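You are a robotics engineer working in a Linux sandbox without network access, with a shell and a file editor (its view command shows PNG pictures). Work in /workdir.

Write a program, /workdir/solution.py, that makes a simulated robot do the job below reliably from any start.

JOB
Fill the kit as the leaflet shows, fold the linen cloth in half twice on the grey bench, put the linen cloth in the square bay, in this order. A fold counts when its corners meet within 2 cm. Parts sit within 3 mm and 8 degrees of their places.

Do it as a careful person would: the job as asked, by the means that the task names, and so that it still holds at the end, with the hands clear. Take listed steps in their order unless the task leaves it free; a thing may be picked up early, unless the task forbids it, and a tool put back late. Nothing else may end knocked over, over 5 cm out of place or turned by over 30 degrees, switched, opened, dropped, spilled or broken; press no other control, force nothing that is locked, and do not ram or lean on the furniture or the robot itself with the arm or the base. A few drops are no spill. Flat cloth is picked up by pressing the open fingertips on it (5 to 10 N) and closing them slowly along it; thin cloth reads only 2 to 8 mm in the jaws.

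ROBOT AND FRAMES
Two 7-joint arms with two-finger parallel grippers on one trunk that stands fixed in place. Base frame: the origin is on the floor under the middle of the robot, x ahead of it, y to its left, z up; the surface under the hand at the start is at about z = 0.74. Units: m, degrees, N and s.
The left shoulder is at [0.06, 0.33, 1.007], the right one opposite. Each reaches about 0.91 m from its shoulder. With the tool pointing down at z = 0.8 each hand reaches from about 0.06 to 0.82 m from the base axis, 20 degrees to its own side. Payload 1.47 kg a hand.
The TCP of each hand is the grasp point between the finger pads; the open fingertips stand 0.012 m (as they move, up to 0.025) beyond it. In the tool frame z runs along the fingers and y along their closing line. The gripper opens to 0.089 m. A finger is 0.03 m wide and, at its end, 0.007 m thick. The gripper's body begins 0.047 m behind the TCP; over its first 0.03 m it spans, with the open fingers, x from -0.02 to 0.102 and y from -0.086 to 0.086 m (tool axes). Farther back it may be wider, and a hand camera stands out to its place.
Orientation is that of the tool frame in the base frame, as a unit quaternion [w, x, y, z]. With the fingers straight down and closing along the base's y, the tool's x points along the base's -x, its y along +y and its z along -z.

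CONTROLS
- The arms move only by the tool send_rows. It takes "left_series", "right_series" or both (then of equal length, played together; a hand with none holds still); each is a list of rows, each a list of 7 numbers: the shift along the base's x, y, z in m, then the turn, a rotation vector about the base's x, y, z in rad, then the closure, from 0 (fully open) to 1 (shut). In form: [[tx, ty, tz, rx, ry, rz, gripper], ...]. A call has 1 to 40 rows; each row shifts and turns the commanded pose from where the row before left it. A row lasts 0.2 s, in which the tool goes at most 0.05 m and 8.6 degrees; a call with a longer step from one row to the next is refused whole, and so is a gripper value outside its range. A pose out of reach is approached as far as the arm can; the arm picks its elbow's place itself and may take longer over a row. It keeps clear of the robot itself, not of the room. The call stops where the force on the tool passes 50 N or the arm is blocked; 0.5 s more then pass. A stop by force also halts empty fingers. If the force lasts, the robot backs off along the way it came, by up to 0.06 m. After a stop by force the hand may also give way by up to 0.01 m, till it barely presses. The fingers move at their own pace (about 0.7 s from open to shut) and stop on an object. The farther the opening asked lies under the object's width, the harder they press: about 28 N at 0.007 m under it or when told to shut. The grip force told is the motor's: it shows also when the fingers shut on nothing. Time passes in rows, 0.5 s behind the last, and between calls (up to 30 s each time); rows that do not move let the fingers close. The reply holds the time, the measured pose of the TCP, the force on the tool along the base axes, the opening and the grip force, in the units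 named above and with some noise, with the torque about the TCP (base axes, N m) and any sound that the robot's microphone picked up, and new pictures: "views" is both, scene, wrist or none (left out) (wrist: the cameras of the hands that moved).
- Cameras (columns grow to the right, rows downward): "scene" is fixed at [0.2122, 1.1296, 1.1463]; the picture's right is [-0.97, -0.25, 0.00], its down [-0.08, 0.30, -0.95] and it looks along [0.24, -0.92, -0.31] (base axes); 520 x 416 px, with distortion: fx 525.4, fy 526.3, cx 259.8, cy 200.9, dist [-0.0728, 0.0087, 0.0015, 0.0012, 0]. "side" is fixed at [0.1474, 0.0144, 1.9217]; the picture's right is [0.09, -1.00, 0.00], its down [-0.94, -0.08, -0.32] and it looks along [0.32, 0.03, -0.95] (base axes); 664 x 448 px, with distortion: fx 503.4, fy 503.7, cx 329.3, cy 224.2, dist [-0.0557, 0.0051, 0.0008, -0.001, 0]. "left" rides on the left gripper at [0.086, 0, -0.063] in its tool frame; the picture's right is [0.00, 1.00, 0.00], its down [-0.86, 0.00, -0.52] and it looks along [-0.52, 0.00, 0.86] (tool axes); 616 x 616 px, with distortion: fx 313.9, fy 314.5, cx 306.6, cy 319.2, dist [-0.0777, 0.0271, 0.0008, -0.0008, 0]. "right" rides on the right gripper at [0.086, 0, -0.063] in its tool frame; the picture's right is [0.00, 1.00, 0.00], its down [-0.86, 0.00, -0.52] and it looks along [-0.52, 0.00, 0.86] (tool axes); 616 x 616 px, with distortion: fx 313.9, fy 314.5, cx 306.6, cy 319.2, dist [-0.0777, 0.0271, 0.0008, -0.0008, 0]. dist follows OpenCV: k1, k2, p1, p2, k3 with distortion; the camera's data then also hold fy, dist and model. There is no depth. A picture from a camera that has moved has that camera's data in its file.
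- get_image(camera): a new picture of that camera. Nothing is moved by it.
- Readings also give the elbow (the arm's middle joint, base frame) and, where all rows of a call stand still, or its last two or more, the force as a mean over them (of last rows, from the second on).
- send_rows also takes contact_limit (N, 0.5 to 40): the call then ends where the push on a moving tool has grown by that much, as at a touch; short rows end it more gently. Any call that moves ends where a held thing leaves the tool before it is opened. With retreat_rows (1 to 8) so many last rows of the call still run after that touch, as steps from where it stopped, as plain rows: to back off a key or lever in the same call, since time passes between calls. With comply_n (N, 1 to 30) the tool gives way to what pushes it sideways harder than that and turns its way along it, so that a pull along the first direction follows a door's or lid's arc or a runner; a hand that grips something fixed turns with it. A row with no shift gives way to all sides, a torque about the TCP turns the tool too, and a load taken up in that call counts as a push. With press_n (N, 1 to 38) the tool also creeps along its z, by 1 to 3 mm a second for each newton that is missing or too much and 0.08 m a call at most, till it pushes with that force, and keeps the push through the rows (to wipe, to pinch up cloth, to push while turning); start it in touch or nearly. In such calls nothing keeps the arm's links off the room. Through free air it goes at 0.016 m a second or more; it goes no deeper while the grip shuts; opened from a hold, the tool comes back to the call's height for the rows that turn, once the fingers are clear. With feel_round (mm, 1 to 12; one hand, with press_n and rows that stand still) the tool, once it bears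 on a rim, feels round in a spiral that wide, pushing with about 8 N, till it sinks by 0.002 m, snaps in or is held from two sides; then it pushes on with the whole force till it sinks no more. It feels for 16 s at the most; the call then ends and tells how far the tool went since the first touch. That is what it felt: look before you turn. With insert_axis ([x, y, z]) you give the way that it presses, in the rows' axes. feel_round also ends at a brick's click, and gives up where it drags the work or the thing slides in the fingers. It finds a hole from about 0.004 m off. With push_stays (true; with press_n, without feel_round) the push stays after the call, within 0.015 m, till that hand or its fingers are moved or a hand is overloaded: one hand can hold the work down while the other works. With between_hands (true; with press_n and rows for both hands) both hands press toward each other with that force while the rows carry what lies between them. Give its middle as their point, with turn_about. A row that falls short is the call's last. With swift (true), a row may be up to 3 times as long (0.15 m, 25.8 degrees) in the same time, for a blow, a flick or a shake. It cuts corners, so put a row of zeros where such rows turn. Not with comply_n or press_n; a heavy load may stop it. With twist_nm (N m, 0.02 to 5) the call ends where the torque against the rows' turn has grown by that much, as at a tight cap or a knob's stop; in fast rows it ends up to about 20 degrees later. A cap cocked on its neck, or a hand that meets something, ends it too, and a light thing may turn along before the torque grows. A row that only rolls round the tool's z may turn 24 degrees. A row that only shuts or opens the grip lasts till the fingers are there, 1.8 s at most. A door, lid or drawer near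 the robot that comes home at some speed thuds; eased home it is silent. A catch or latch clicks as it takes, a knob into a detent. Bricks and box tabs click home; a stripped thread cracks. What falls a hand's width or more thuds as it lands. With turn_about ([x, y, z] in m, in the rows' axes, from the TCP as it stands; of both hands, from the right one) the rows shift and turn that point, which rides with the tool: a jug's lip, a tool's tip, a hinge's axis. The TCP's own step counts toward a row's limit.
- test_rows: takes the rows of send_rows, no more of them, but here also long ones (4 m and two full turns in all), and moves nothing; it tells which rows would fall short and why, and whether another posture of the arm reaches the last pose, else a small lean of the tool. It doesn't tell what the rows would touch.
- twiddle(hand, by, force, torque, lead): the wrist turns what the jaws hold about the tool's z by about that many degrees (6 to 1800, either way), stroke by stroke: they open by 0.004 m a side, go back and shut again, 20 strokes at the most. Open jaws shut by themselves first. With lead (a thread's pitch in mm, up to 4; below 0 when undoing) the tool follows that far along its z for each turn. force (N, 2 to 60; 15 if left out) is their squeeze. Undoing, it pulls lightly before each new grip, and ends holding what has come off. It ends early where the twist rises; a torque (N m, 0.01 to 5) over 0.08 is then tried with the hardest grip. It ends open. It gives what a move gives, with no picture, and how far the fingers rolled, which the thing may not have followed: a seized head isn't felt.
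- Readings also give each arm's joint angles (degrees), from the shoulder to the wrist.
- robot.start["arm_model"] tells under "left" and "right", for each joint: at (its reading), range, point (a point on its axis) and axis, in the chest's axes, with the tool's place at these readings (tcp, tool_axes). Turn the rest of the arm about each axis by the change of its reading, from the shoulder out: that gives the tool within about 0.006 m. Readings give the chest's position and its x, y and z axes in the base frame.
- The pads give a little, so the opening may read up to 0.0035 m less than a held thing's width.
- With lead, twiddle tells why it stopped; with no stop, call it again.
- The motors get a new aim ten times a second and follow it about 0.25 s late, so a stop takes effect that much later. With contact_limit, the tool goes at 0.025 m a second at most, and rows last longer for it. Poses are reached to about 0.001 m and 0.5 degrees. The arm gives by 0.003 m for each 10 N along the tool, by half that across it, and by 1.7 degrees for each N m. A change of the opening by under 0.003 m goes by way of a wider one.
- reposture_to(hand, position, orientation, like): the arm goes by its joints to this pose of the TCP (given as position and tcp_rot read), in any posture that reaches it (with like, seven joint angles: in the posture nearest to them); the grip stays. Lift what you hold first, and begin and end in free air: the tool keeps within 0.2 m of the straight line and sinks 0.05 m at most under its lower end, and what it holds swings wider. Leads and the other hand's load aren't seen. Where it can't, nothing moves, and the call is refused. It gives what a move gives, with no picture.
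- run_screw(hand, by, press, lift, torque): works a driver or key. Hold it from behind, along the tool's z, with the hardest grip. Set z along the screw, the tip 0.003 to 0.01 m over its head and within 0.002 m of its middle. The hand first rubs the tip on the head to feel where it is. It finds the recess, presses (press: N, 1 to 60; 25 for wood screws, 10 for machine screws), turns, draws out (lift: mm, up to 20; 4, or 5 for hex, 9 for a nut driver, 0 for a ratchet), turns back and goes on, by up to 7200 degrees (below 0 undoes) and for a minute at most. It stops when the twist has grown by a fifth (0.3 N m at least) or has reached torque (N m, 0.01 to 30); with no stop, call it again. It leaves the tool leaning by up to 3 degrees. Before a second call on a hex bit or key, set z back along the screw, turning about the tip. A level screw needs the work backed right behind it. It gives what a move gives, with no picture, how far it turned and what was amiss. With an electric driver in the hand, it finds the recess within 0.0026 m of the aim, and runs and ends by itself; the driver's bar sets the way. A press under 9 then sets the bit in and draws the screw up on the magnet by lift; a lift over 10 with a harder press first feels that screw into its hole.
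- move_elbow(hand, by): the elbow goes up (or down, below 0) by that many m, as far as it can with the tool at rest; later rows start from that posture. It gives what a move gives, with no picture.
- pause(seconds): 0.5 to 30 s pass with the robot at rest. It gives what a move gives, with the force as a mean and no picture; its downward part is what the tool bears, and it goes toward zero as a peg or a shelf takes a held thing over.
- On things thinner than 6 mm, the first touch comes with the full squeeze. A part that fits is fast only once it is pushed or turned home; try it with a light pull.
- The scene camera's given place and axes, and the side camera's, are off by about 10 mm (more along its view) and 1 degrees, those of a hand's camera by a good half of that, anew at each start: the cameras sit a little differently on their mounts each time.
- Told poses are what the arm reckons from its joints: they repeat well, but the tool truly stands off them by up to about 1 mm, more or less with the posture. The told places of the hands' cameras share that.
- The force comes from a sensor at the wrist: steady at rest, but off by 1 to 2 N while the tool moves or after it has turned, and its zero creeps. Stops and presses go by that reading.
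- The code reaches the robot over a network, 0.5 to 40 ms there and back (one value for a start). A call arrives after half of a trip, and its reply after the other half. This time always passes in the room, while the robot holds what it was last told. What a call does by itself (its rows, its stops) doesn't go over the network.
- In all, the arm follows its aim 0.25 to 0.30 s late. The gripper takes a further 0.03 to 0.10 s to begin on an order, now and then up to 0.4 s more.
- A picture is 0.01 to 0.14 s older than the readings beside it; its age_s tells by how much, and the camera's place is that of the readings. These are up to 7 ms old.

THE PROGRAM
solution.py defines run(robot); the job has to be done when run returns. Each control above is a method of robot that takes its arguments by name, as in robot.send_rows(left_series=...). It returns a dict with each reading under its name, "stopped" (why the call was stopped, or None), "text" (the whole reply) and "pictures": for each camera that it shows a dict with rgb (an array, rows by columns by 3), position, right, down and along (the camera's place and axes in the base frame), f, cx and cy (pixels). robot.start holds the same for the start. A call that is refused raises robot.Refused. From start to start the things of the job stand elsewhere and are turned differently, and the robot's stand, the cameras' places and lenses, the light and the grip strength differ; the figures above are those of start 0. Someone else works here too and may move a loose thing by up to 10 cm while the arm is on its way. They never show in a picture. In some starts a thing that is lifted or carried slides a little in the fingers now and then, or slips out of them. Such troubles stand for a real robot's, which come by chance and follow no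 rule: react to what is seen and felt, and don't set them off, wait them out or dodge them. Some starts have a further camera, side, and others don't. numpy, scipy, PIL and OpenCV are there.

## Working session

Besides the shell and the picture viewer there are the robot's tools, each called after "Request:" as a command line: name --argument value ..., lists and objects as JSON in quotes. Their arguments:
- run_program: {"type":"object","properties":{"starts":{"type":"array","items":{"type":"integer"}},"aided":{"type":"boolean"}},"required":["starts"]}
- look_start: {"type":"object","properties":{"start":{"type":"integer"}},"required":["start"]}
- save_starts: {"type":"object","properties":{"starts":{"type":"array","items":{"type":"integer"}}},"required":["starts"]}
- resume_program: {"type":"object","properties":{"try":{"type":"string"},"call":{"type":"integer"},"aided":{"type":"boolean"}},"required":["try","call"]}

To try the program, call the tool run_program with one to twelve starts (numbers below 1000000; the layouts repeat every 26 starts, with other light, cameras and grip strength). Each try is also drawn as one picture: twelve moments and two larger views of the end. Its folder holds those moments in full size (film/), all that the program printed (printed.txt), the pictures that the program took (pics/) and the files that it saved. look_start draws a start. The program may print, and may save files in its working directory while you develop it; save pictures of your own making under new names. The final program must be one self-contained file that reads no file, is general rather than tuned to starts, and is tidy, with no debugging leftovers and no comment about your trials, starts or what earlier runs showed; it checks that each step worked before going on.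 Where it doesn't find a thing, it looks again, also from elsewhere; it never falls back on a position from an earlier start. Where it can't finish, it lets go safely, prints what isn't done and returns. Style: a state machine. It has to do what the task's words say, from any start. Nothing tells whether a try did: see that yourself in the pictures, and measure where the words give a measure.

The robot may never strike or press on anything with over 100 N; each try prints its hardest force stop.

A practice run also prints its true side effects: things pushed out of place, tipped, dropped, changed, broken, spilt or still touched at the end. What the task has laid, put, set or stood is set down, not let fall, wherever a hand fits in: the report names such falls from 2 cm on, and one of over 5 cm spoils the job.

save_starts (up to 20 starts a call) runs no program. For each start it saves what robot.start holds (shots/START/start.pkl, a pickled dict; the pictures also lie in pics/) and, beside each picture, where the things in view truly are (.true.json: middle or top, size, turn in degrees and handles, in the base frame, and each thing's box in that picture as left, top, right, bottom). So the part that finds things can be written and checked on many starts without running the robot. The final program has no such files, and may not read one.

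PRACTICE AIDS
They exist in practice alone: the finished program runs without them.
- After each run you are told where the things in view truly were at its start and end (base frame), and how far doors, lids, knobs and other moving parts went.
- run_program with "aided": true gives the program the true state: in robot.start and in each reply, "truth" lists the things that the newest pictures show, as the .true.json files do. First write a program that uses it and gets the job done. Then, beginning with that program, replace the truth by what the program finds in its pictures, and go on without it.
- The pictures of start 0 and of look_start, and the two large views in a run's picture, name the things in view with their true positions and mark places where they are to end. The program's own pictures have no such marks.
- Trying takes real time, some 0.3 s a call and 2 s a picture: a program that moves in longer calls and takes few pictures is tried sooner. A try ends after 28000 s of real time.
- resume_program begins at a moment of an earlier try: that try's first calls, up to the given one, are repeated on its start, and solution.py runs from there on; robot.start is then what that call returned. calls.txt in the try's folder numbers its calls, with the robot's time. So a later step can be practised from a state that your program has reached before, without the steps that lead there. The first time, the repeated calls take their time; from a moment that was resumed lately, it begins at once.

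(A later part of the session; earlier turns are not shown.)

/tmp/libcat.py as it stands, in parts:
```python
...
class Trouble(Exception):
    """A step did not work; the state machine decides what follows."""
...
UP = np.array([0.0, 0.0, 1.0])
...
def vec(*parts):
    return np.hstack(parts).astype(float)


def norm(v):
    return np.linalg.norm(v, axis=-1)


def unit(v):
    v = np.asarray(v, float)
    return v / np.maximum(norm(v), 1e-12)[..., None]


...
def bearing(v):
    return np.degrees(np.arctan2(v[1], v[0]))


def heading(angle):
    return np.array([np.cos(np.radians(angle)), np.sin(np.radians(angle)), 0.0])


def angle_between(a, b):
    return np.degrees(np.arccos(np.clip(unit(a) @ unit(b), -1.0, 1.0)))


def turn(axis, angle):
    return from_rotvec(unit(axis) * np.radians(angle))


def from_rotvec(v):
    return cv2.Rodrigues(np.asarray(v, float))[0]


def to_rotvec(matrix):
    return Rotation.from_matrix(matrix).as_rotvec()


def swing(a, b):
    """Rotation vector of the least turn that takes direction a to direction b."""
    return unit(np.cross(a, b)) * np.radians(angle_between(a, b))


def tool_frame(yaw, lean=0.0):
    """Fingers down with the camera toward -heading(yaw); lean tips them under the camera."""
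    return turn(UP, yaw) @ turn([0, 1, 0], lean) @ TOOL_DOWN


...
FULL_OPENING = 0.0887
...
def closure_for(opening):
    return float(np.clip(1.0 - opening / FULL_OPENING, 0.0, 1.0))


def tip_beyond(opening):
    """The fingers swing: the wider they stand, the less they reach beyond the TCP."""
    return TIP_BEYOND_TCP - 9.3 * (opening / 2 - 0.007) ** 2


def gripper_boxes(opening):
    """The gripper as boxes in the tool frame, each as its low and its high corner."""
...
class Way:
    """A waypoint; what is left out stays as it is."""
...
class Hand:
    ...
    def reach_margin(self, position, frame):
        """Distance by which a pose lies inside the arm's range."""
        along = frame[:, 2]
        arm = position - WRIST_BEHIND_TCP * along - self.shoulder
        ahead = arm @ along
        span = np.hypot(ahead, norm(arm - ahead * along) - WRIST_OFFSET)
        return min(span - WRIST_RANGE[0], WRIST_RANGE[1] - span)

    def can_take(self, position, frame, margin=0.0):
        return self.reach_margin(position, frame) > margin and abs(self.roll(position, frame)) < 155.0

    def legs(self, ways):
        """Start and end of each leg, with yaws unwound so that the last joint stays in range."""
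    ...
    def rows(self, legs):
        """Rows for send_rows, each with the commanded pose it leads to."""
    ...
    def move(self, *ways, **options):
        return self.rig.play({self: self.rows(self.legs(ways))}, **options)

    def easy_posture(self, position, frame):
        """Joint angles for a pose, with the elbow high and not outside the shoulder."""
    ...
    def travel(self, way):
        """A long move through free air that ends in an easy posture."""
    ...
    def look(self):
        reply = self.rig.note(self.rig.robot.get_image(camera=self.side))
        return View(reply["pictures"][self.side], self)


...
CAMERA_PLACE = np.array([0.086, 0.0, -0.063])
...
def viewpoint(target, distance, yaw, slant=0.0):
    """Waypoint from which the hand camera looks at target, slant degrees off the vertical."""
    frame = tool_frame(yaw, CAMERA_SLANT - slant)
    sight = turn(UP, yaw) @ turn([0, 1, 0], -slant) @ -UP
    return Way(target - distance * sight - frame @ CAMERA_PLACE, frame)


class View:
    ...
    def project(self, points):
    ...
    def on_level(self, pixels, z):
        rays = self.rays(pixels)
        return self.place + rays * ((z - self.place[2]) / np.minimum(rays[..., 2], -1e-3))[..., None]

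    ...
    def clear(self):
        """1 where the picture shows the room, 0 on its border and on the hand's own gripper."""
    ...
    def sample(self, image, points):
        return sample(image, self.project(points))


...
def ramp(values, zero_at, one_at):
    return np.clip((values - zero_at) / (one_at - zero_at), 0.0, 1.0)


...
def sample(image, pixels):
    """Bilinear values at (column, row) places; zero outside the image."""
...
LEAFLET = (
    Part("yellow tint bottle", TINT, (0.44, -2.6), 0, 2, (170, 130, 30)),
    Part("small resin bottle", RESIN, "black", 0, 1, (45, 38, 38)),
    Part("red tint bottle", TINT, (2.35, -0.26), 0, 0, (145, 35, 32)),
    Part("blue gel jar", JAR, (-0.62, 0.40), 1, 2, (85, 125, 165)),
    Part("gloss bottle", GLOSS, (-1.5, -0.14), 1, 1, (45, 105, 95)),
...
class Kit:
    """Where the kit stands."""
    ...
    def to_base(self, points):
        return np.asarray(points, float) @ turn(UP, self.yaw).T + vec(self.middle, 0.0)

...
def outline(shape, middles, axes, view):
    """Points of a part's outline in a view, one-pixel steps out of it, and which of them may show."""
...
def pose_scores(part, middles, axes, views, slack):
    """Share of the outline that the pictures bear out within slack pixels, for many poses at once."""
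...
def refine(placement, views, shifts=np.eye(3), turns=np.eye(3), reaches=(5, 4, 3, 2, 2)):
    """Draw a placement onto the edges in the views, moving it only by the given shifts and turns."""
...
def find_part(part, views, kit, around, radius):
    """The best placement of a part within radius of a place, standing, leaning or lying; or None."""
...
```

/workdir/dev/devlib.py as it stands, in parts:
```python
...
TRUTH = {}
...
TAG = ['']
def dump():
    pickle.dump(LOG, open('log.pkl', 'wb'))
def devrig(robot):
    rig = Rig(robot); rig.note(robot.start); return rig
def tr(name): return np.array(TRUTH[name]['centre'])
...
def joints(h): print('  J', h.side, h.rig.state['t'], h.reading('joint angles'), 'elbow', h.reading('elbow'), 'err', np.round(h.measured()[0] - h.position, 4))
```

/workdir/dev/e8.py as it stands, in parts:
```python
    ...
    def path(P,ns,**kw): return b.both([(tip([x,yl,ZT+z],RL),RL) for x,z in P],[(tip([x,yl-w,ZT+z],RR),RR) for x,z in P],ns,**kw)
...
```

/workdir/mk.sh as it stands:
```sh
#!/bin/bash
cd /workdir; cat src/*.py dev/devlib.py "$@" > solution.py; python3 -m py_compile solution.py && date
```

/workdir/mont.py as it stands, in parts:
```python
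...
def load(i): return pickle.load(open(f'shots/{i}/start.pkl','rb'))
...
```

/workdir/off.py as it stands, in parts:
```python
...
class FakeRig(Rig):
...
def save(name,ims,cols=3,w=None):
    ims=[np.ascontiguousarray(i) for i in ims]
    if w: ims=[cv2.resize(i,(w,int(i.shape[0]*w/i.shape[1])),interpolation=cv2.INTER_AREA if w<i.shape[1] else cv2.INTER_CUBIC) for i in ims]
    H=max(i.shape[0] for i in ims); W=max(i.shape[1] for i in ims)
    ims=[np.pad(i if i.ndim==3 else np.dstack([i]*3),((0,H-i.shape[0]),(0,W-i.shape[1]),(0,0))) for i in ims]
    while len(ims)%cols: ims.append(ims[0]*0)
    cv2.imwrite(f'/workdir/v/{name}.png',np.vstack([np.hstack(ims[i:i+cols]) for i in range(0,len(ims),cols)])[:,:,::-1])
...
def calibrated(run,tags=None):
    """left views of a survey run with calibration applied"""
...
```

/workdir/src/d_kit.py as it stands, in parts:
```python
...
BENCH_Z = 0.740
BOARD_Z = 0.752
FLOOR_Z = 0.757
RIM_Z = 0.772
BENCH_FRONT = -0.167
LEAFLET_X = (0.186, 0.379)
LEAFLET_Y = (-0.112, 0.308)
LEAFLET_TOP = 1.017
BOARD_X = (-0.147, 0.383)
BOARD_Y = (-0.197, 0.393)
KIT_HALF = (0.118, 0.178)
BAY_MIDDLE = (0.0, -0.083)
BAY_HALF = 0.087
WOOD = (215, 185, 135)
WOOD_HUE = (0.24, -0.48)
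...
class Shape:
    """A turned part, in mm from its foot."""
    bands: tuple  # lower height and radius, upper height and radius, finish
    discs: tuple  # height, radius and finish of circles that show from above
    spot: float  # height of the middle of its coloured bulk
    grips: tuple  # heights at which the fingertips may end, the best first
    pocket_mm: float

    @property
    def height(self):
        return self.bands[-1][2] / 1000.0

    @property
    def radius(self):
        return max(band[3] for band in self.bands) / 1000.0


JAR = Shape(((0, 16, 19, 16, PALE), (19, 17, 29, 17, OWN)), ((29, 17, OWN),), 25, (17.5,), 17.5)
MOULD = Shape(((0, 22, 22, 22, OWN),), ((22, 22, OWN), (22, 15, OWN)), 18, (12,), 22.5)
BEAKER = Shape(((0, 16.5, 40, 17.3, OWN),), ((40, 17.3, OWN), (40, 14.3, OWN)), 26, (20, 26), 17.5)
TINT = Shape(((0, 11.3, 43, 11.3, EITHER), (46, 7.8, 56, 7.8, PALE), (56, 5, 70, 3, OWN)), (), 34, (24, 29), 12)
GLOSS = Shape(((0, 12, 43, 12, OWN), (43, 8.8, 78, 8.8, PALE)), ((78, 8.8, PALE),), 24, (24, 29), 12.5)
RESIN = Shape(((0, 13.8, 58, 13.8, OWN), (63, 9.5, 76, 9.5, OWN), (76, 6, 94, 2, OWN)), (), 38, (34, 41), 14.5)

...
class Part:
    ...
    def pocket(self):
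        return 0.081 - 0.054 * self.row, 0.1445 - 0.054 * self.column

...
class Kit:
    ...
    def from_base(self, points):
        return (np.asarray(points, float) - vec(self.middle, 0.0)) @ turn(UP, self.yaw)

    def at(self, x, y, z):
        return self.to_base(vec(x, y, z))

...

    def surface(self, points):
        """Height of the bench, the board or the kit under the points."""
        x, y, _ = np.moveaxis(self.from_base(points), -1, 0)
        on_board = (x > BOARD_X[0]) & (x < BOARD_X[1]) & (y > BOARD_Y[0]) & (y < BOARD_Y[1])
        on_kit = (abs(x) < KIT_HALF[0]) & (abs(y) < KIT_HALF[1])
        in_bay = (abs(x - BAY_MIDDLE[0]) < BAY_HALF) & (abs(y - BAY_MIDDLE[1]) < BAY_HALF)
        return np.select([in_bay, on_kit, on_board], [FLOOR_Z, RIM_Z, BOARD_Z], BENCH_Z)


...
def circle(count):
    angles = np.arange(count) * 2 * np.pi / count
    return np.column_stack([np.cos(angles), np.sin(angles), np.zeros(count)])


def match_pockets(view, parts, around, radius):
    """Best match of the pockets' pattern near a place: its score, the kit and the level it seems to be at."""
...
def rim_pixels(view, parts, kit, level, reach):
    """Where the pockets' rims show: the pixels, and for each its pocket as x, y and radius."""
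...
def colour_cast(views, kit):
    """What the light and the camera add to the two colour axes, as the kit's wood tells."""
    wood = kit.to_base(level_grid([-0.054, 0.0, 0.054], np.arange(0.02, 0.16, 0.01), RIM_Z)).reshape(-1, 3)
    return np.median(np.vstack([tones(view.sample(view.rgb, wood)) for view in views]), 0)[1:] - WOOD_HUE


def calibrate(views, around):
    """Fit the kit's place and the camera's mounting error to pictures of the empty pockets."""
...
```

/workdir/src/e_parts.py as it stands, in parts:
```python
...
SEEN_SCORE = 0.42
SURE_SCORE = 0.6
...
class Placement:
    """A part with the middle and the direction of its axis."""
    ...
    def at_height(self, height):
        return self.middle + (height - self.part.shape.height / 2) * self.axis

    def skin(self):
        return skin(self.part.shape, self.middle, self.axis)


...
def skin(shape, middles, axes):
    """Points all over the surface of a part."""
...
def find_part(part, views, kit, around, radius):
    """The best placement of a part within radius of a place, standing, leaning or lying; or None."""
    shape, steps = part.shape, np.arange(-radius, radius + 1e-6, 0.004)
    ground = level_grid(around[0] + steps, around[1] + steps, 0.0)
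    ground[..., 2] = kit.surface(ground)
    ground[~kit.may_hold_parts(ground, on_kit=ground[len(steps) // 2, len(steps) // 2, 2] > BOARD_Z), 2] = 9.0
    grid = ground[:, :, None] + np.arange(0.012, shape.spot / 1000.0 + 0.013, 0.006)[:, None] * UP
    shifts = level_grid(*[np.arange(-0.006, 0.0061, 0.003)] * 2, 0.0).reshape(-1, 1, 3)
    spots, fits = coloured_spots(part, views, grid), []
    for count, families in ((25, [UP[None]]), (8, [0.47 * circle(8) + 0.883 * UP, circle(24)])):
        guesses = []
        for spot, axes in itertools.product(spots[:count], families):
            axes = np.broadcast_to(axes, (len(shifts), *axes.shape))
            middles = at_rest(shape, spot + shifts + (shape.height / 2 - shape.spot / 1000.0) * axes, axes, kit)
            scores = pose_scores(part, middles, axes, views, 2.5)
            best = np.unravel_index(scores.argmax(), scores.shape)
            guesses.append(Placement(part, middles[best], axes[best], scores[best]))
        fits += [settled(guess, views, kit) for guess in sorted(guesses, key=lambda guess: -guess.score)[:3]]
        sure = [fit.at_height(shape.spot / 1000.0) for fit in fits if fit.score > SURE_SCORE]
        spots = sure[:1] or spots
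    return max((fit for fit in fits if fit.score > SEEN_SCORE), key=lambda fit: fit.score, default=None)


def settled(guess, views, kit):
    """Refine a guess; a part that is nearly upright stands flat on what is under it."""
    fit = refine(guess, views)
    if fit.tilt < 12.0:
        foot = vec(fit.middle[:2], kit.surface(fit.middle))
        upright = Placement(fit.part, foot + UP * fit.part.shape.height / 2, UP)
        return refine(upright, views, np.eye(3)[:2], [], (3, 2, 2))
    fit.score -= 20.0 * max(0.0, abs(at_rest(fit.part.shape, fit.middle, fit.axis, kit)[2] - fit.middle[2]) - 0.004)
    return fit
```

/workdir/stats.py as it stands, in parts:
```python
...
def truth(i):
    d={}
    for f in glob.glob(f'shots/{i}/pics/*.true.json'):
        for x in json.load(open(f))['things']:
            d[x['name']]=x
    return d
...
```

View /workdir/v/p_017_start25.png

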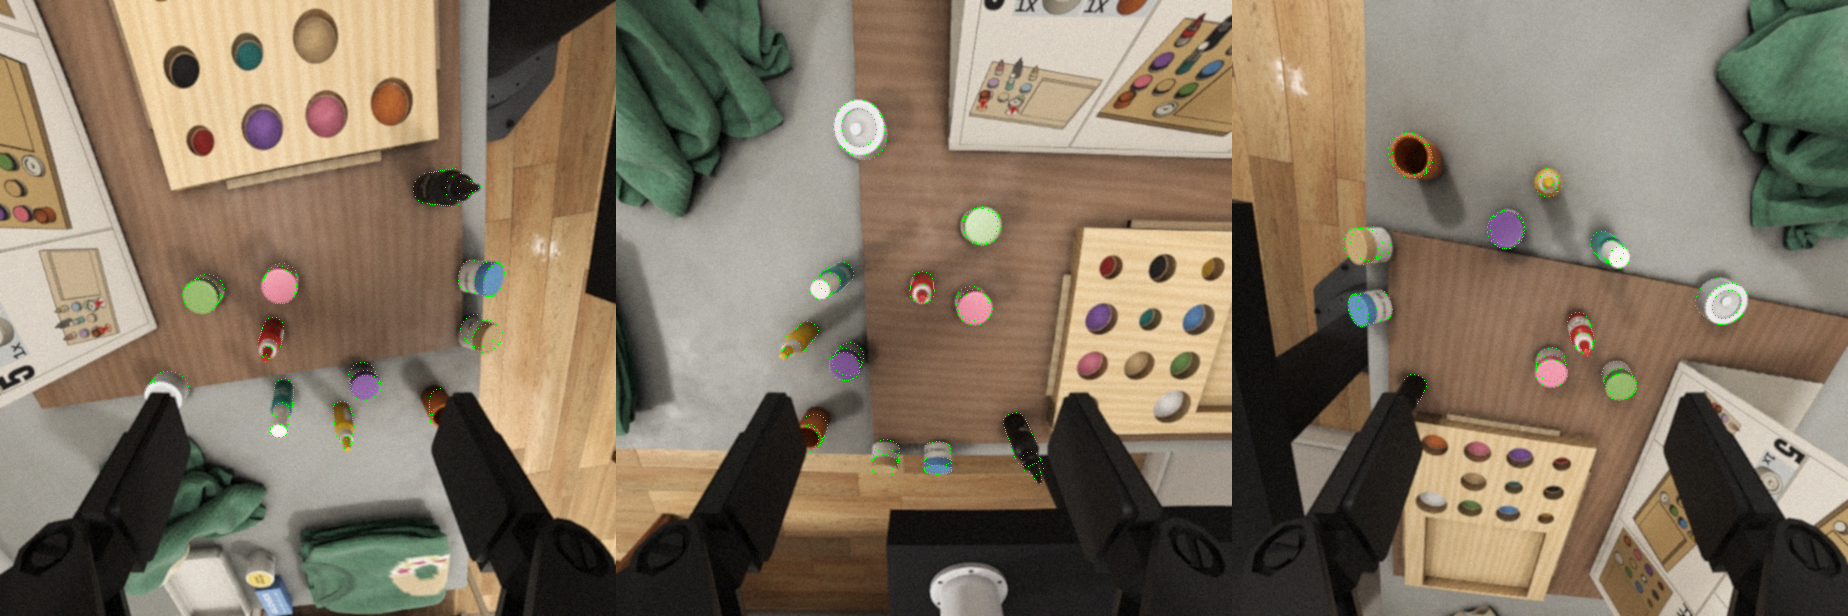

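```bash
cd /workdir; cat > /tmp/g.py <<'E'
import sys,time; sys.path.insert(0,'/workdir')
from off import *
V,kit,T=calibrated('016_start2'); print(T['class kit leaflet'])
ims=[]
W=[v for v in V if v.tag=='parts']
for v in (W[4],W[1],W[0]):
    im=cv2.resize(v.rgb,None,fx=1.0,fy=1.0)
    def line(a,b,c):
        P=v.project(kit.to_base(np.linspace(a,b,30))); cv2.polylines(im,[P.round().astype(np.int32)],False,c,1)
    for xt,c in ((0.26,(255,0,0)),(0.30,(0,255,0)),(0.34,(0,0,255))):
        line((0.186,0.308,0.752),(xt,0.308,1.017),c)
    line((0.186,0.308,0.752),(0.186,-0.112,0.752),(255,0,0))
    line((-0.147,0.393,0.752),(0.383,0.393,0.752),(255,0,0)); line((-0.147,0.393,0.752),(-0.147,-0.197,0.752),(255,0,0))
    line((-0.167,0.6,0.74),(-0.167,-0.197,0.74),(0,255,0))
    line((-0.1,0.186,0.760),(0.1,0.186,0.760),(0,255,0))
    ims.append(im)
save('a',ims,3)
E
python3 /tmp/g.py
```

```text
{'name': 'class kit leaflet', 'centre': [0.644, 0.175, 0.885], 'size': [0.42, 0.193, 0.265], 'yaw': -90.0, 'tilt': 0, 'foot_top_z': [0.752, 1.017]}
```

View /workdir/v/a.png

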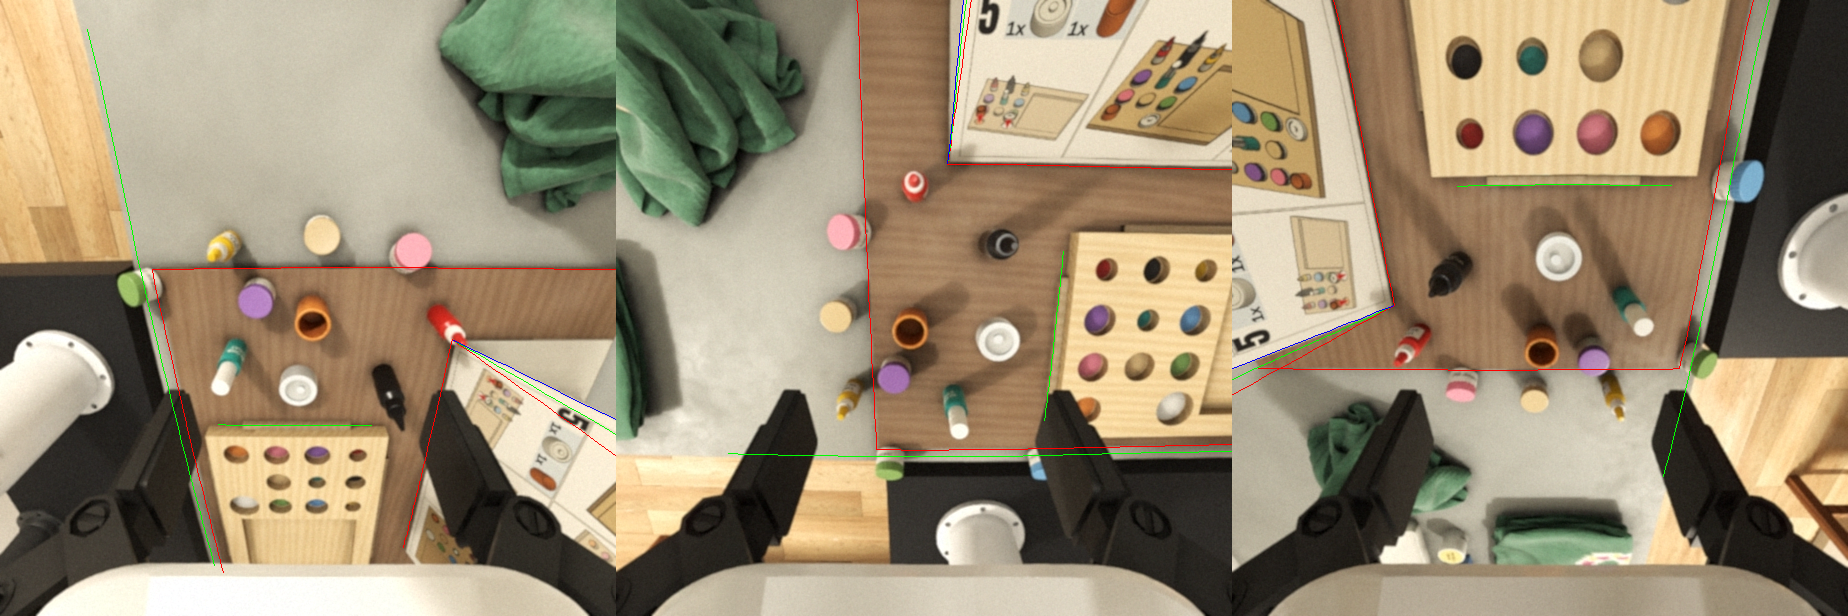

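```bash
cd /workdir; python3 - <<'E'
s=open('src/d_kit.py').read()
s=s.replace("LEAFLET_X = (0.186, 0.379)","LEAFLET_X = (0.186, 0.339)")
s=s.replace('''    def surface(self, points):
        """Height of the bench, the board or the kit under the points."""
        x, y, _ = np.moveaxis(self.from_base(points), -1, 0)
        on_board = (x > BOARD_X[0]) & (x < BOARD_X[1]) & (y > BOARD_Y[0]) & (y < BOARD_Y[1])
        on_kit = (abs(x) < KIT_HALF[0]) & (abs(y) < KIT_HALF[1])
        in_bay = (abs(x - BAY_MIDDLE[0]) < BAY_HALF) & (abs(y - BAY_MIDDLE[1]) < BAY_HALF)
        return np.select([in_bay, on_kit, on_board], [FLOOR_Z, RIM_Z, BOARD_Z], BENCH_Z)
''','''    def surface(self, points, margin=0.0):
        """Height of what is under the points, with each step moved outward by margin."""
        x, y, _ = np.moveaxis(self.from_base(points), -1, 0)

        def within(xs, ys, grown):
            return (x > xs[0] - grown) & (x < xs[1] + grown) & (y > ys[0] - grown) & (y < ys[1] + grown)

        return np.select([within(BAY_X, BAY_Y, -margin), within(KIT_X, KIT_Y, margin),
                          within(RAIL_X, KIT_Y, margin + 0.008), within(BOARD_X, BOARD_Y, margin)],
                         [FLOOR_Z, RIM_Z, RAIL_Z, BOARD_Z], BENCH_Z)
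''')
s=s.replace('''KIT_HALF = (0.118, 0.178)
BAY_MIDDLE = (0.0, -0.083)
BAY_HALF = 0.087
''','''KIT_X, KIT_Y = (-0.118, 0.118), (-0.178, 0.178)
BAY_X, BAY_Y = (-0.087, 0.087), (-0.170, 0.004)
BAY_MIDDLE = (0.0, -0.083)
RAIL_X = (-0.065, 0.065)
''').replace("RIM_Z = 0.772\n","RAIL_Z = 0.760\nRIM_Z = 0.772\n")
s=s.replace("    grips: tuple  # heights at which the fingertips may end, the best first\n","    holds: tuple  # where to grip: height on the part, and how far behind the fingertips; the best first\n")
s=s.replace("25, (17.5,), 17.5)","25, ((24, 7), (26, 5)), 17.5)").replace("18, (12,), 22.5)","18, ((20, 3.5),), 22.5)").replace("26, (20, 26), 17.5)","26, ((30, 11), (32, 7), (26, 5)), 17.5)")
s=s.replace("34, (24, 29), 12)","34, ((33, 11), (36, 6)), 12)").replace("24, (24, 29), 12.5)","24, ((34, 11), (37, 6)), 12.5)").replace("38, (34, 41), 14.5)","38, ((44, 11), (49, 6)), 14.5)")
open('src/d_kit.py','w').write(s)

s=open('src/e_parts.py').read()
s=s.replace('''        sure = [fit.at_height(shape.spot / 1000.0) for fit in fits if fit.score > SURE_SCORE]
        spots = sure[:1] or spots
''','''        best = max(fits, key=lambda fit: fit.score, default=None)
        if best and best.score > SEEN_SCORE:
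            spots = [best.at_height(shape.spot / 1000.0), *spots[:0 if best.score > SURE_SCORE else None]]
''')
s=s.replace('''- 0.004)
    return fit
''','''- 0.004)
    if fit.tilt < 70.0 and np.ptp(kit.surface(fit.skin(), 0.002)) == 0.0:
        fit.score -= 0.15
    return fit
''')
open('src/e_parts.py','w').write(s)
E
cat > src/f_plan.py <<'E'
# --------------------------------------------------------------------------
# Planning grips and routes
# --------------------------------------------------------------------------

APPROACH = 0.07
RELEASE_GAP = 0.008
PEDESTAL_RADIUS = 0.075


@dataclass
class Grip:
    """How a part sits in the fingers: its middle and its axis in the tool frame."""
    part: Part
    middle: np.ndarray
    axis: np.ndarray

    @classmethod
    def of(cls, placement, position, frame):
        return cls(placement.part, (placement.middle - position) @ frame, placement.axis @ frame)

    def held(self, position, frame):
        return Placement(self.part, position + frame @ self.middle, frame @ self.axis)

    def tool_pose(self, placement, closing):
        """The pose of the tool that holds a placement, with the fingers closing along a direction."""
        def basis(side, axis):
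            side = unit(side - (side @ axis) * axis)
            return np.column_stack([np.cross(side, axis), side, axis])

        frame = basis(closing, placement.axis) @ basis(vec(0, 1, 0), self.axis).T
        return placement.middle - frame @ self.middle, frame


def possible_grips(part):
    """Grips with what speaks against each, the best first."""
    shape, grips = part.shape, []
    for (rank, (height, depth)), cant, aside in itertools.product(
            enumerate(shape.holds), (0, 15, -15, 30, -30, 45, -45, 58, -58), (0.0, 0.008)):
        if cant or not aside:
            axis = vec(np.sin(np.radians(cant)), 0.0, -np.cos(np.radians(cant)))
            point = vec(-np.sign(cant) * aside, 0.0, tip_beyond(2 * shape.radius) - depth / 1000.0)
            middle = point + (shape.height / 2 - height / 1000.0) * axis
            grips.append((abs(cant) / 15.0 + 0.4 * rank + 60.0 * aside, Grip(part, middle, axis)))
    return sorted(grips, key=lambda grip: grip[0])


class Scene:
    """What stands on the bench, as far as it is known, and how to get past it."""

    def __init__(self, rig, kit):
        self.kit, self.placements = kit, {}
        sheet = [kit.at(np.interp(z, (BOARD_Z, LEAFLET_TOP), LEAFLET_X) + back, y, z)
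                 for y in np.linspace(*LEAFLET_Y, 22) for z in np.linspace(BOARD_Z, LEAFLET_TOP, 18)
                 for back in (-0.005, 0.015)]
        pedestals = [vec(hand.shoulder[:2], z) + PEDESTAL_RADIUS * circle(16)
                     for hand in (rig.left, rig.right) for z in np.arange(0.75, 1.08, 0.025)]
        self.fixtures = np.vstack([sheet, *pedestals])

    def obstacles(self, without=None):
        return np.vstack([self.fixtures, *(p.skin() for p in self.placements.values() if p.part != without)])

    def gaps(self, position, frame, opening, obstacles):
        """The gripper's distance from the obstacles' points, and from the ground."""
        boxes = gripper_boxes(opening)
        local = (obstacles - position) @ frame
        local = local[np.all(abs(local - (0.02, 0.0, -0.1)) < (0.12, 0.13, 0.17), 1)][:, None]
        outside = norm(np.maximum(np.maximum(boxes[:, 0] - local, local - boxes[:, 1]), 0.0))
        shares = np.array(list(itertools.product((0, 0.25, 0.5, 0.75, 1), (0, 1), (0, 1))))
        corners = position + (boxes[:, :1] + shares * (boxes[:, 1:] - boxes[:, :1])) @ frame.T
        return outside.min(initial=0.03), np.min(corners[..., 2] - self.kit.surface(corners, 0.002))

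    def best_approach(self, hand, grip, placement, openings, shunned=()):
        """Cost, tool pose and opening of the best way to stand with a grip at a placement."""
        level = unit(np.cross(UP, placement.axis)) if placement.tilt > 5.0 else heading(0.0)
        obstacles, best = self.obstacles(without=placement.part), (np.inf, None, None, None)
        for spin in range(0, 360, 180 if placement.tilt > 70.0 else 15):
            position, frame = grip.tool_pose(placement, turn(placement.axis, spin) @ level)
            reach = min(hand.reach_margin(position + lift * UP, frame) for lift in (0.0, APPROACH))
            roll, lean = abs(hand.roll(position, frame)), angle_between(frame[:, 2], -UP)
            if reach < 0.003 or roll > 150.0 or lean > 62.0:
                continue
            effort = (roll / 150.0) ** 4 + 0.3 * roll / 150.0 + 2.0 * ramp(reach, 0.04, 0.0) + lean / 60.0
            effort += sum(3.0 for other in shunned if norm(to_rotvec(frame @ other.T)) < 0.6)
            for narrower, opening in enumerate(openings):
                if effort < best[0]:
                    gaps = np.array([self.gaps(position + lift * UP, frame, opening, obstacles)
                                     for lift in (0.0, 0.015, 0.03)]).min(0)
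                    cost = effort + 0.6 * narrower + 4.0 * ramp(gaps[0], 0.012, 0.0) ** 2
                    if gaps[0] > 0.001 and gaps[1] > 0.001 and cost < best[0]:
                        best = cost, position, frame, opening
        return best

    def plan_move(self, hand, source, targets, shunned):
        """The grip, the tool's pose and opening at the source, and the target of the best move.

        Targets come with what speaks against each."""
        width, best = 2 * source.part.shape.radius, (np.inf,)
        for drawback, grip in possible_grips(source.part):
            if drawback > best[0] - 0.5:
                break
            cost, *pick = self.best_approach(hand, grip, source, (width + 0.018, width + 0.009), shunned)
            for objection, target in targets:
                if drawback + cost + objection < best[0]:
                    total = drawback + cost + objection + self.best_approach(hand, grip, target, [width + RELEASE_GAP])[0]
                    best = min(best, (total, grip, *pick, target), key=lambda plan: plan[0])
        if best[0] == np.inf:
            raise Trouble(f"no way to grip the {source.part.name}")
        return best[1:]

    def is_free(self, hand, ways, grip=None):
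        """Whether the hand, with what it holds, passes the ways in reach and clear of everything."""
        obstacles = self.obstacles(without=grip and grip.part)
        for row, position, frame in hand.rows(hand.legs(ways)):
            if hand.reach_margin(position, frame) < 0.0:
                return False
            if min(self.gaps(position, frame, FULL_OPENING * (1.0 - row[6]) if not grip else hand.opening, obstacles)) < 0.012:
                return False
            if grip:
                points = grip.held(position, frame).skin()[::3]
                near = obstacles[norm(obstacles - position) < 0.12]
                if (np.min(points[:, 2] - self.kit.surface(points, 0.01)) < 0.012
                        or norm(near[:, None] - points).min(initial=1.0) < 0.012):
                    return False
        return True

    def route(self, hand, goal, grip=None):
        """Waypoints that lead up, across and down to the goal, as low as is safe."""
        start = Way(hand.position, hand.frame)
        between = (hand.position + goal.position) / 2
        outward = between + heading(bearing(between - hand.shoulder)) * 0.12
        for lift, via in itertools.product(np.arange(0.0, 0.2, 0.015), ([], [outward])):
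            z = max(hand.position[2], goal.position[2]) + lift
            across = [Way(vec(start.position[:2], z), step=0.015), *(Way(vec(p[:2], z), step=0.02) for p in via),
                      Way(vec(goal.position[:2], z), goal.frame, goal.closure, step=0.02)]
            if self.is_free(hand, across[:1], grip) is not None and self.is_free_from(hand, across, grip):
                for way in across:
                    way.step = 0.03
                return [*across, goal]
        raise Trouble("no free route")


E
```

```text
(no output)
```

```bash
cd /workdir; python3 - <<'E'
s=open('src/f_plan.py').read()
a=s.index('    def is_free(')
s=s[:a]+'''    def is_free(self, hand, position, frame, opening, obstacles, grip=None):
        """Whether a pose is in reach, and the hand with what it holds well clear of everything."""
        if hand.reach_margin(position, frame) < 0.0 or min(self.gaps(position, frame, opening, obstacles)) < BERTH:
            return False
        if grip is None:
            return True
        points = grip.held(position, frame).skin()[::3]
        near = obstacles[norm(obstacles - position) < 0.12]
        return min(np.min(points[:, 2] - self.kit.surface(points, 0.01)),
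                   norm(near[:, None] - points).min(initial=1.0)) > BERTH

    def route(self, hand, goal, grip=None):
        """Waypoints that lead up, across and down to the goal, as low as is safe."""
        obstacles = self.obstacles(without=grip and grip.part)
        halfway = (hand.position + goal.position) / 2
        detour = halfway + 0.12 * heading(bearing(halfway - hand.shoulder))
        for lift, vias in itertools.product(np.arange(0.0, 0.2, 0.015), ([], [detour])):
            z = max(hand.position[2], goal.position[2]) + lift
            ways = [Way(vec(hand.position[:2], z)), Way(), *(Way(vec(via[:2], z), step=0.03) for via in vias),
                    Way(vec(goal.position[:2], z), goal.frame, goal.closure, step=0.03), Way()]
            legs = hand.legs(ways)
            if all(self.is_free(hand, position, frame, hand.opening if grip else FULL_OPENING * (1.0 - row[6]),
                                obstacles, grip) for row, position, frame in hand.rows(legs)[legs[0][2]:]):
                return [*ways, goal]
        raise Trouble("no free route")

    def viewpoints(self, hand, target, distance, count, without=None):
        """Free poses from which the camera sees a place along well different lines."""
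        obstacles, others, options = self.obstacles(), self.obstacles(without), []
        for yaw, slant, farther in itertools.product(range(0, 360, 20), (31, 18, 44), (0.0, 0.035, 0.07)):
            way = viewpoint(target, distance + farther, yaw, slant)
            if hand.can_take(way.position, way.frame, 0.02) and self.is_free(hand, way.position, way.frame, FULL_OPENING, obstacles):
                sight = unit(way.position + way.frame @ CAMERA_PLACE - target)
                ahead = others[(others - target) @ sight > 0.01] - target
                hidden = ramp(norm(np.cross(ahead, sight)).min(initial=1.0), 0.03, 0.0)
                cost = abs(slant - 31) / 26 + farther / 0.07 + (hand.roll(way.position, way.frame) / 130) ** 2 + 2 * hidden
                options.append((cost, sight, way))
        if not options:
            raise Trouble("no free place to look from")
        chosen = []
        for _ in range(count):
            chosen.append(min(options, key=lambda option: option[0] + sum(
                5.0 * ramp(angle_between(option[1], other[1]), 45.0, 0.0) for other in chosen)))
        ways = sorted((way for _, _, way in chosen), key=lambda way: hand.roll(way.position, way.frame))
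        return ways if hand.roll(hand.position, hand.frame) < np.mean([hand.roll(w.position, w.frame) for w in ways]) else ways[::-1]


'''
s=s.replace("RELEASE_GAP = 0.008\n","BERTH = 0.012\nRELEASE_GAP = 0.008\n")
open('src/f_plan.py','w').write(s)
E
cat > dev/t_plan.py <<'E'
import sys,time; sys.path.insert(0,'/workdir')
from off import *
from stats import truth
for i in (map(int,sys.argv[1:]) if sys.argv[1:] else range(26)):
    T=truth(i); st=pickle.load(open(f'shots/{i}/start.pkl','rb')); rig=FakeRig(st); L=rig.left
    kit=Kit(np.array(T['class kit']['centre'][:2]),0.0); sc=Scene(rig,kit); t0=time.time(); o=[]
    for p in LEAFLET:
        t=T[p.name]; c=np.array(t['centre']); rel=kit.from_base(c); ax=UP
        if t['tilt']>70: ax=heading(t['yaw']+90)
        elif t['tilt']>0: ax=from_rotvec(swing(UP,vec(-1,0,0) if rel[0]<-0.14 else vec(0,1,0))*t['tilt']/90)@UP
        if t['tilt']==0: c[2]=t['foot_top_z'][0]+p.shape.height/2
        sc.placements[p.name]=Placement(p,c,ax)
    for p in LEAFLET:
        for k in range(3):
            seat=Placement(p,kit.at(*p.pocket,FLOOR_Z+p.shape.height/2),UP); stage=Placement(p,kit.at(*BAY_MIDDLE,FLOOR_Z+p.shape.height/2),UP)
            try:
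                src=sc.placements[p.name]
                vp=sc.viewpoints(L,src.middle,0.17,2,p)
                grip,pos,fr,op,tg=sc.plan_move(L,src,[(0,seat),(4,stage)] if k==0 else [(0,seat)],[])
            except Trouble as e: o.append(f'{p.name[:4]} FAIL {e}'); break
            g=sc.gaps(pos,fr,op,sc.obstacles(p)); cant=angle_between(grip.axis,-UP)
            c2,pos2,fr2,_=sc.best_approach(L,grip,tg,[2*p.shape.radius+RELEASE_GAP]); g2=sc.gaps(pos2,fr2,2*p.shape.radius+RELEASE_GAP,sc.obstacles(p))
            if cant>1 or min(g[0],g2[0])<0.005 or tg is stage or L.easy_posture(pos,fr) is None: o.append(f"{p.name[:4]}(t{src.tilt:.0f}) cant {cant:.0f} gaps {g[0]*1000:.0f},{g2[0]*1000:.0f} reach {L.reach_margin(pos,fr)*1000:.0f} {'STAGE' if tg is stage else ''} {'NOIK' if L.easy_posture(pos,fr) is None else ''};")
            sc.placements[p.name]=tg
            if tg is seat: break
    print(i,round(time.time()-t0,1),*o)
E
python3 dev/t_plan.py
```

```text
0 3.1
1 3.3 yell(t0) cant 15 gaps 17,21 reach 67  ; smal(t0) cant 15 gaps 12,11 reach 91  ; red  FAIL no way to grip the red tint bottle
2 4.6 blue(t28) cant 45 gaps 30,10 reach 36  ; glos(t0) cant 15 gaps 22,9 reach 74  ; gree(t29) cant 45 gaps 30,15 reach 48  ;
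3 2.6 red (t0) cant 15 gaps 18,11 reach 77  ;
4 2.9
5 3.9 blue(t30) cant 30 gaps 21,13 reach 44  ;
6 3.5
7 3.1
8 3.1
9 3.2
10 3.3
11 4.8 beig(t27) cant 15 gaps 30,6 reach 16  ; mixi(t0) cant 15 gaps 20,19 reach 53  ;
12 4.3 red  FAIL no way to grip the red tint bottle beig(t30) cant 15 gaps 30,6 reach 36  ;
13 2.8 smal(t0) cant 15 gaps 14,10 reach 78  ;
14 3.3 mixi(t90) cant 30 gaps 7,16 reach 158  ;
15 4.0 blue(t0) cant 15 gaps 22,13 reach 47  ; pink(t0) cant 15 gaps 30,6 reach 46  ;
16 2.8
17 3.0 beig(t0) cant 15 gaps 12,7 reach 56  ; mixi(t90) cant 30 gaps 20,16 reach 182  ;
18 3.3 smal(t90) cant 58 gaps 8,12 reach 202  ;
19 2.8
20 3.3 purp(t27) cant 15 gaps 30,12 reach 58  ;
21 3.0 yell(t0) cant 15 gaps 22,28 reach 79  ;
22 2.7
23 4.1 blue(t0) cant 15 gaps 18,13 reach 69  ; glos(t0) cant 15 gaps 28,9 reach 43  ; ring(t0) cant 30 gaps 30,30 reach 73 STAGE ;
24 5.0 beig(t29) cant 15 gaps 30,6 reach 29  ; mixi(t90) cant 45 gaps 30,12 reach 43  ;
25 4.5 blue(t30) cant 30 gaps 10,13 reach 44  ; beig(t29) cant 15 gaps 30,6 reach 25  ;
```

```bash
cd /workdir; python3 - <<'E'
s=open('src/f_plan.py').read()
s=s.replace("(0.0, 0.008)):","(0.0, 0.008, -0.008)):").replace("60.0 * aside,","60.0 * abs(aside),").replace("vec(-np.sign(cant) * aside, 0.0,","vec(aside, 0.0,")
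s=s.replace('''def possible_grips(part):''','''def grip_seen(grip, view):
    """The grip as the hand's camera shows it; the part may have slid or tipped in the fingers."""
    position, frame = view.tool_position, view.tool_frame
    expected = grip.held(position, frame)
    slides = np.array([(x, 0, z) for x in np.arange(-9, 10, 1.5) for z in np.arange(-6, 16, 1.5)]) / 1000.0
    axes = np.array([turn(frame[:, 1], angle) @ expected.axis for angle in range(-30, 31, 6)])
    middles, axes = np.broadcast_arrays((expected.middle + slides @ frame.T)[:, None], axes)
    scores = pose_scores(grip.part, middles, axes, [view], 3.0)
    best = np.unravel_index(scores.argmax(), scores.shape)
    fits = [refine(guess, [view], frame.T[[0, 2]], frame[:, 1])
            for guess in (expected, Placement(grip.part, middles[best], axes[best]))]
    fit = fits[1] if fits[1].score > fits[0].score + 0.03 else fits[0]
    return Grip.of(fit, position, frame), fit.score


def possible_grips(part):''')
open('src/f_plan.py','w').write(s)
s=open('src/d_kit.py').read()
s+='''def pocket_shift(view, parts, kit, hidden):
    """By how much empty pockets stand off their reckoned places; points behind hidden ones are left out."""
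    pixels, pockets = rim_pixels(view, parts, kit, RIM_Z, 0.0025)
    mask = view.clear.copy()
    for points in hidden:
        cv2.fillConvexPoly(mask, cv2.convexHull(view.project(points).astype(np.int32)), 0.0)
    shown = sample(cv2.erode(mask, np.ones((9, 9))), pixels) > 0.99
    if shown.sum() < 14:
        return np.zeros(3)

    def misses(shift):
        points = kit.from_base(view.on_level(pixels[shown], RIM_Z + shift[2]) - shift)
        return 1000.0 * vec(norm(points[:, :2] - pockets[shown, :2]) - pockets[shown, 2], shift * (0.2, 0.2, 0.5))

    return least_squares(misses, np.zeros(3), loss="cauchy", f_scale=0.3, x_scale=0.001).x


'''
open('src/d_kit.py','w').write(s)
E
cat > src/g_filler.py <<'E'
# --------------------------------------------------------------------------
# Filling the kit
# --------------------------------------------------------------------------

PARTS_AREA = (0.02, 0.33, BOARD_Z)


def standing(part, foot):
    return Placement(part, foot + UP * part.shape.height / 2, UP)


class Filler:
    """The steps by which one hand brings a part into its pocket."""

    def __init__(self, hand, scene):
        self.hand, self.scene, self.kit = hand, scene, scene.kit
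        self.grip, self.target, self.shunned = None, None, []

    def seat(self, part):
        return standing(part, self.kit.at(*part.pocket, FLOOR_Z))

    def is_seated(self, part):
        placement = self.scene.placements.get(part.name)
        return placement is not None and norm(placement.middle - self.seat(part).middle) < 0.004 and placement.tilt < 8.0

    def go(self, goal):
        self.hand.move(*self.scene.route(self.hand, goal, self.grip))

    def look_from(self, ways):
        views = []
        for way in ways:
            way.closure = 0.0
            self.go(way)
            views.append(self.hand.look())
        return views

    def survey(self, parts, around, radius, distance=0.33):
        """Look over an area from three sides and note where the given parts are."""
        views = self.look_from(self.scene.viewpoints(self.hand, around, distance, 3))
        for part in parts:
            placement = find_part(part, views, self.kit, around, radius)
            if placement:
                self.scene.placements[part.name] = placement

    def inspect(self, part):
        """Measure a part from close by; it is forgotten if it is no longer there."""
        believed = self.scene.placements[part.name]
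        views = self.look_from(self.scene.viewpoints(self.hand, believed.middle, 0.17, 2, part))
        del self.scene.placements[part.name]
        placement = find_part(part, views, self.kit, believed.middle, 0.05)
        if placement is None or placement.score < 0.5:
            raise Trouble(f"the {part.name} is not where it was")
        self.scene.placements[part.name] = placement

    def check_neighbours(self, view, part):
        """Raise if a loose part that is in plain view no longer shows at its place."""
        for other in list(self.scene.placements.values()):
            rest = [p for p in self.scene.placements.values() if p is not other]
            sight = unit(view.place - other.middle)
            covered = any((p.middle - other.middle) @ sight > 0 and
                          norm(np.cross(p.skin() - other.middle, sight)).min() < 0.02 for p in rest)
            in_view = outline(other.part.shape, other.middle, other.axis, view)[2].mean() > 0.85
            if other.part != part and in_view and not covered and not self.is_seated(other.part):
                if refine(other, [view], np.eye(3)[:2], [], (6, 4, 3)).score < 0.25:
                    del self.scene.placements[other.part.name]
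                    raise Trouble(f"the {other.part.name} has moved")

    def pick(self, part):
        hand, source, width = self.hand, self.scene.placements[part.name], 2 * part.shape.radius
        targets = [(0.0, self.seat(part))]
        if norm(source.middle[:2] - self.kit.at(*BAY_MIDDLE, 0.0)[:2]) > 0.03 or source.tilt > 8.0:
            targets.append((4.0, standing(part, self.kit.at(*BAY_MIDDLE, FLOOR_Z))))
        grip, position, frame, opening, self.target = self.scene.plan_move(hand, source, targets, self.shunned)
        self.shunned.append(frame)
        self.go(Way(position + APPROACH * UP, frame, closure_for(opening + 0.02)))
        view = hand.look()
        seen = refine(source, [view], np.eye(3)[:2], [], (6, 4, 3, 2))
        if seen.score < 0.4 or norm(seen.middle - source.middle) > 0.004:
            raise Trouble(f"the {part.name} has moved")
        self.check_neighbours(view, part)
        position = position + seen.middle - source.middle
        hand.move(Way(position + APPROACH * UP, closure=closure_for(opening), rows=2))
        if hand.move(Way(position, step=0.01), contact_limit=6.0):
            raise Trouble(f"the fingers met something beside the {part.name}")
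        hand.move(Way(closure=closure_for(width - 0.003), rows=3), Way(closure=1.0))
        if not width - 0.006 < hand.opening < width + 0.003:
            raise Trouble(f"the fingers missed the {part.name}")
        self.grip = grip
        del self.scene.placements[part.name]
        hand.move(Way(position + 0.01 * UP, rows=2), Way(position + 0.04 * UP, rows=2))
        self.check_hold()

    def check_hold(self):
        if self.hand.opening < 0.5 * self.grip.part.shape.radius:
            raise Trouble(f"the {self.grip.part.name} slipped out")

    def hover(self):
        """Carry the held part over its target and measure both; gives the pose in which it sits there."""
        hand, part = self.hand, self.grip.part
        opening = [2 * part.shape.radius + RELEASE_GAP]
        for _ in range(4):
            _, position, frame, _ = self.scene.best_approach(hand, self.grip, self.target, opening)
            if position is None:
                raise Trouble(f"the {part.name} sits too badly in the fingers")
            self.go(Way(position + (APPROACH - 0.005) * UP, frame))
            self.check_hold()
            view, believed = hand.look(), self.grip
            self.grip, score = grip_seen(believed, view)
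            if score < 0.3:
                self.grip = believed
                raise Trouble(f"the {part.name} does not show in the fingers")
            if norm(self.grip.middle - believed.middle) < 0.003 and angle_between(self.grip.axis, believed.axis) < 4.0:
                break
        hidden = [self.grip.held(view.tool_position, view.tool_frame), *self.scene.placements.values()]
        shift = pocket_shift(view, [p for p in LEAFLET if not self.is_seated(p)], self.kit, [p.skin() for p in hidden])
        position, frame = self.grip.tool_pose(self.target, frame[:, 1])
        return position + shift, frame

    def put(self, search):
        """Set the held part down at its target; with search it feels round for the pocket if need be."""
        hand, part = self.hand, self.grip.part
        position, frame = self.hover()
        hand.move(Way(vec(position[:2], hand.position[2]), frame), Way(position + 0.021 * UP, step=0.015), Way())
        hand.move(Way(position - 0.004 * UP, step=0.0025), contact_limit=4.0)
        if hand.position[2] > position[2] + 0.005 and search:
            hand.move(Way(rows=2), press_n=8.0, feel_round=3.0, insert_axis=[0.0, 0.0, -1.0])
        if hand.position[2] > position[2] + 0.005:
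            hand.move(Way(hand.position + 0.03 * UP, step=0.015))
            raise Trouble(f"the {part.name} did not go into its pocket")
        self.let_go()

    def let_go(self):
        hand, part = self.hand, self.grip.part
        hand.move(Way(closure=closure_for(2 * part.shape.radius + RELEASE_GAP)), Way(rows=2))
        self.scene.placements[part.name], self.grip = self.target, None
        hand.move(Way(hand.position + 0.02 * UP, step=0.01), Way(hand.position + APPROACH * UP, step=0.025))

    def confirm(self, part, views):
        """Measure a part that should sit in its pocket."""
        seen = refine(self.seat(part), views)
        if seen.score < 0.4 or norm(seen.middle - self.seat(part).middle) > 0.004 or seen.tilt > 7.0:
            self.scene.placements.pop(part.name, None)
            raise Trouble(f"the {part.name} does not sit in its pocket")


E
cat > dev/k1.py <<'E'
def truepl(p):
    t=TRUTH[p.name]; return np.array(t['centre']),t['tilt']
_gs=grip_seen
def grip_seen(grip,view):
    g,s=_gs(grip,view); c,t=truepl(grip.part); tg=(c-view.tool_position)@view.tool_frame
    print(f'   inhand {s:.2f} d',(g.middle-grip.middle)*1000,'ang',round(angle_between(g.axis,grip.axis),1),'true-prior',(tg-grip.middle)*1000,t); return g,s
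_ps=pocket_shift
def pocket_shift(*a):
    s=_ps(*a); print('   shift',s*1000); return s
def run(robot):
    rig=devrig(robot); L,R=rig.left,rig.right
    np.set_printoptions(precision=1)
    import builtins,io
    try:
        R.travel(Way(vec(0.42,-0.28,1.05),tool_frame(-180)))
        TAG[0]='over'
        L.travel(Way(vec(0.42,0.2,1.06),tool_frame(-200,10))); V=[L.look()]
        s,kit,_=match_pockets(V[0],LEAFLET,(0.45,0.15),0.25)
        TAG[0]='lkit'
        for w in (viewpoint(kit.at(0,0.15,RIM_Z),0.25,-110,25),viewpoint(kit.at(0,0.02,RIM_Z),0.24,-190,22),viewpoint(kit.at(0,0.16,RIM_Z),0.25,-200,25),viewpoint(kit.at(0,0.09,RIM_Z),0.25,-290,25)):
            L.move(w); V.append(L.look())
        kit,L.mount_error=calibrate(V,kit.at(0,0.09,0)); L.colour_cast=colour_cast(V,kit)
        print('kit',(kit.middle-tr('class kit')[:2])*1000,kit.yaw)
        sc=Scene(rig,kit); F=Filler(L,sc); TAG[0]='parts'
        F.survey(LEAFLET,kit.at(*PARTS_AREA),0.24)
        print([(n[:4],round(p.score,2)) for n,p in sc.placements.items()])
        for p in LEAFLET:
            for k in range(2):
                F.shunned=[]
                TAG[0]='insp '+p.name; F.inspect(p); pl=sc.placements[p.name]; print(p.name,rig.state['t'],round(pl.score,2),(pl.middle-tr(p.name))*1000,round(pl.tilt))
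                TAG[0]='pick '+p.name; F.pick(p); print('   opening',L.opening*1000)
                TAG[0]='put '+p.name
                for i in range(3):
                    try: F.put(i>0); break
                    except Trouble as e: print('  T',e)
                print('   true-seat',(tr(p.name)-F.seat(p).middle)*1000)
                if F.is_seated(p): break
        TAG[0]='check'
        V=F.look_from(sc.viewpoints(L,kit.at(0,0.09,RIM_Z),0.24,3))
        for p in LEAFLET:
            s=refine(F.seat(p),V); print(p.name,round(s.score,2),(s.middle-F.seat(p).middle)*1000,round(s.tilt,1))
    except Trouble as e: print('TROUBLE',e); joints(L)
    dump()
E
cat >> dev/devlib.py <<'E'
import builtins
_lines=[]
def print(*a,**k):
    import io; b=io.StringIO(); builtins.print(*a,file=b,**k); _lines.append(b.getvalue())
    open('dev.txt','w').write(''.join(_lines))
E
./mk.sh dev/k1.py
```

```text
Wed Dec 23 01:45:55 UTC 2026
```

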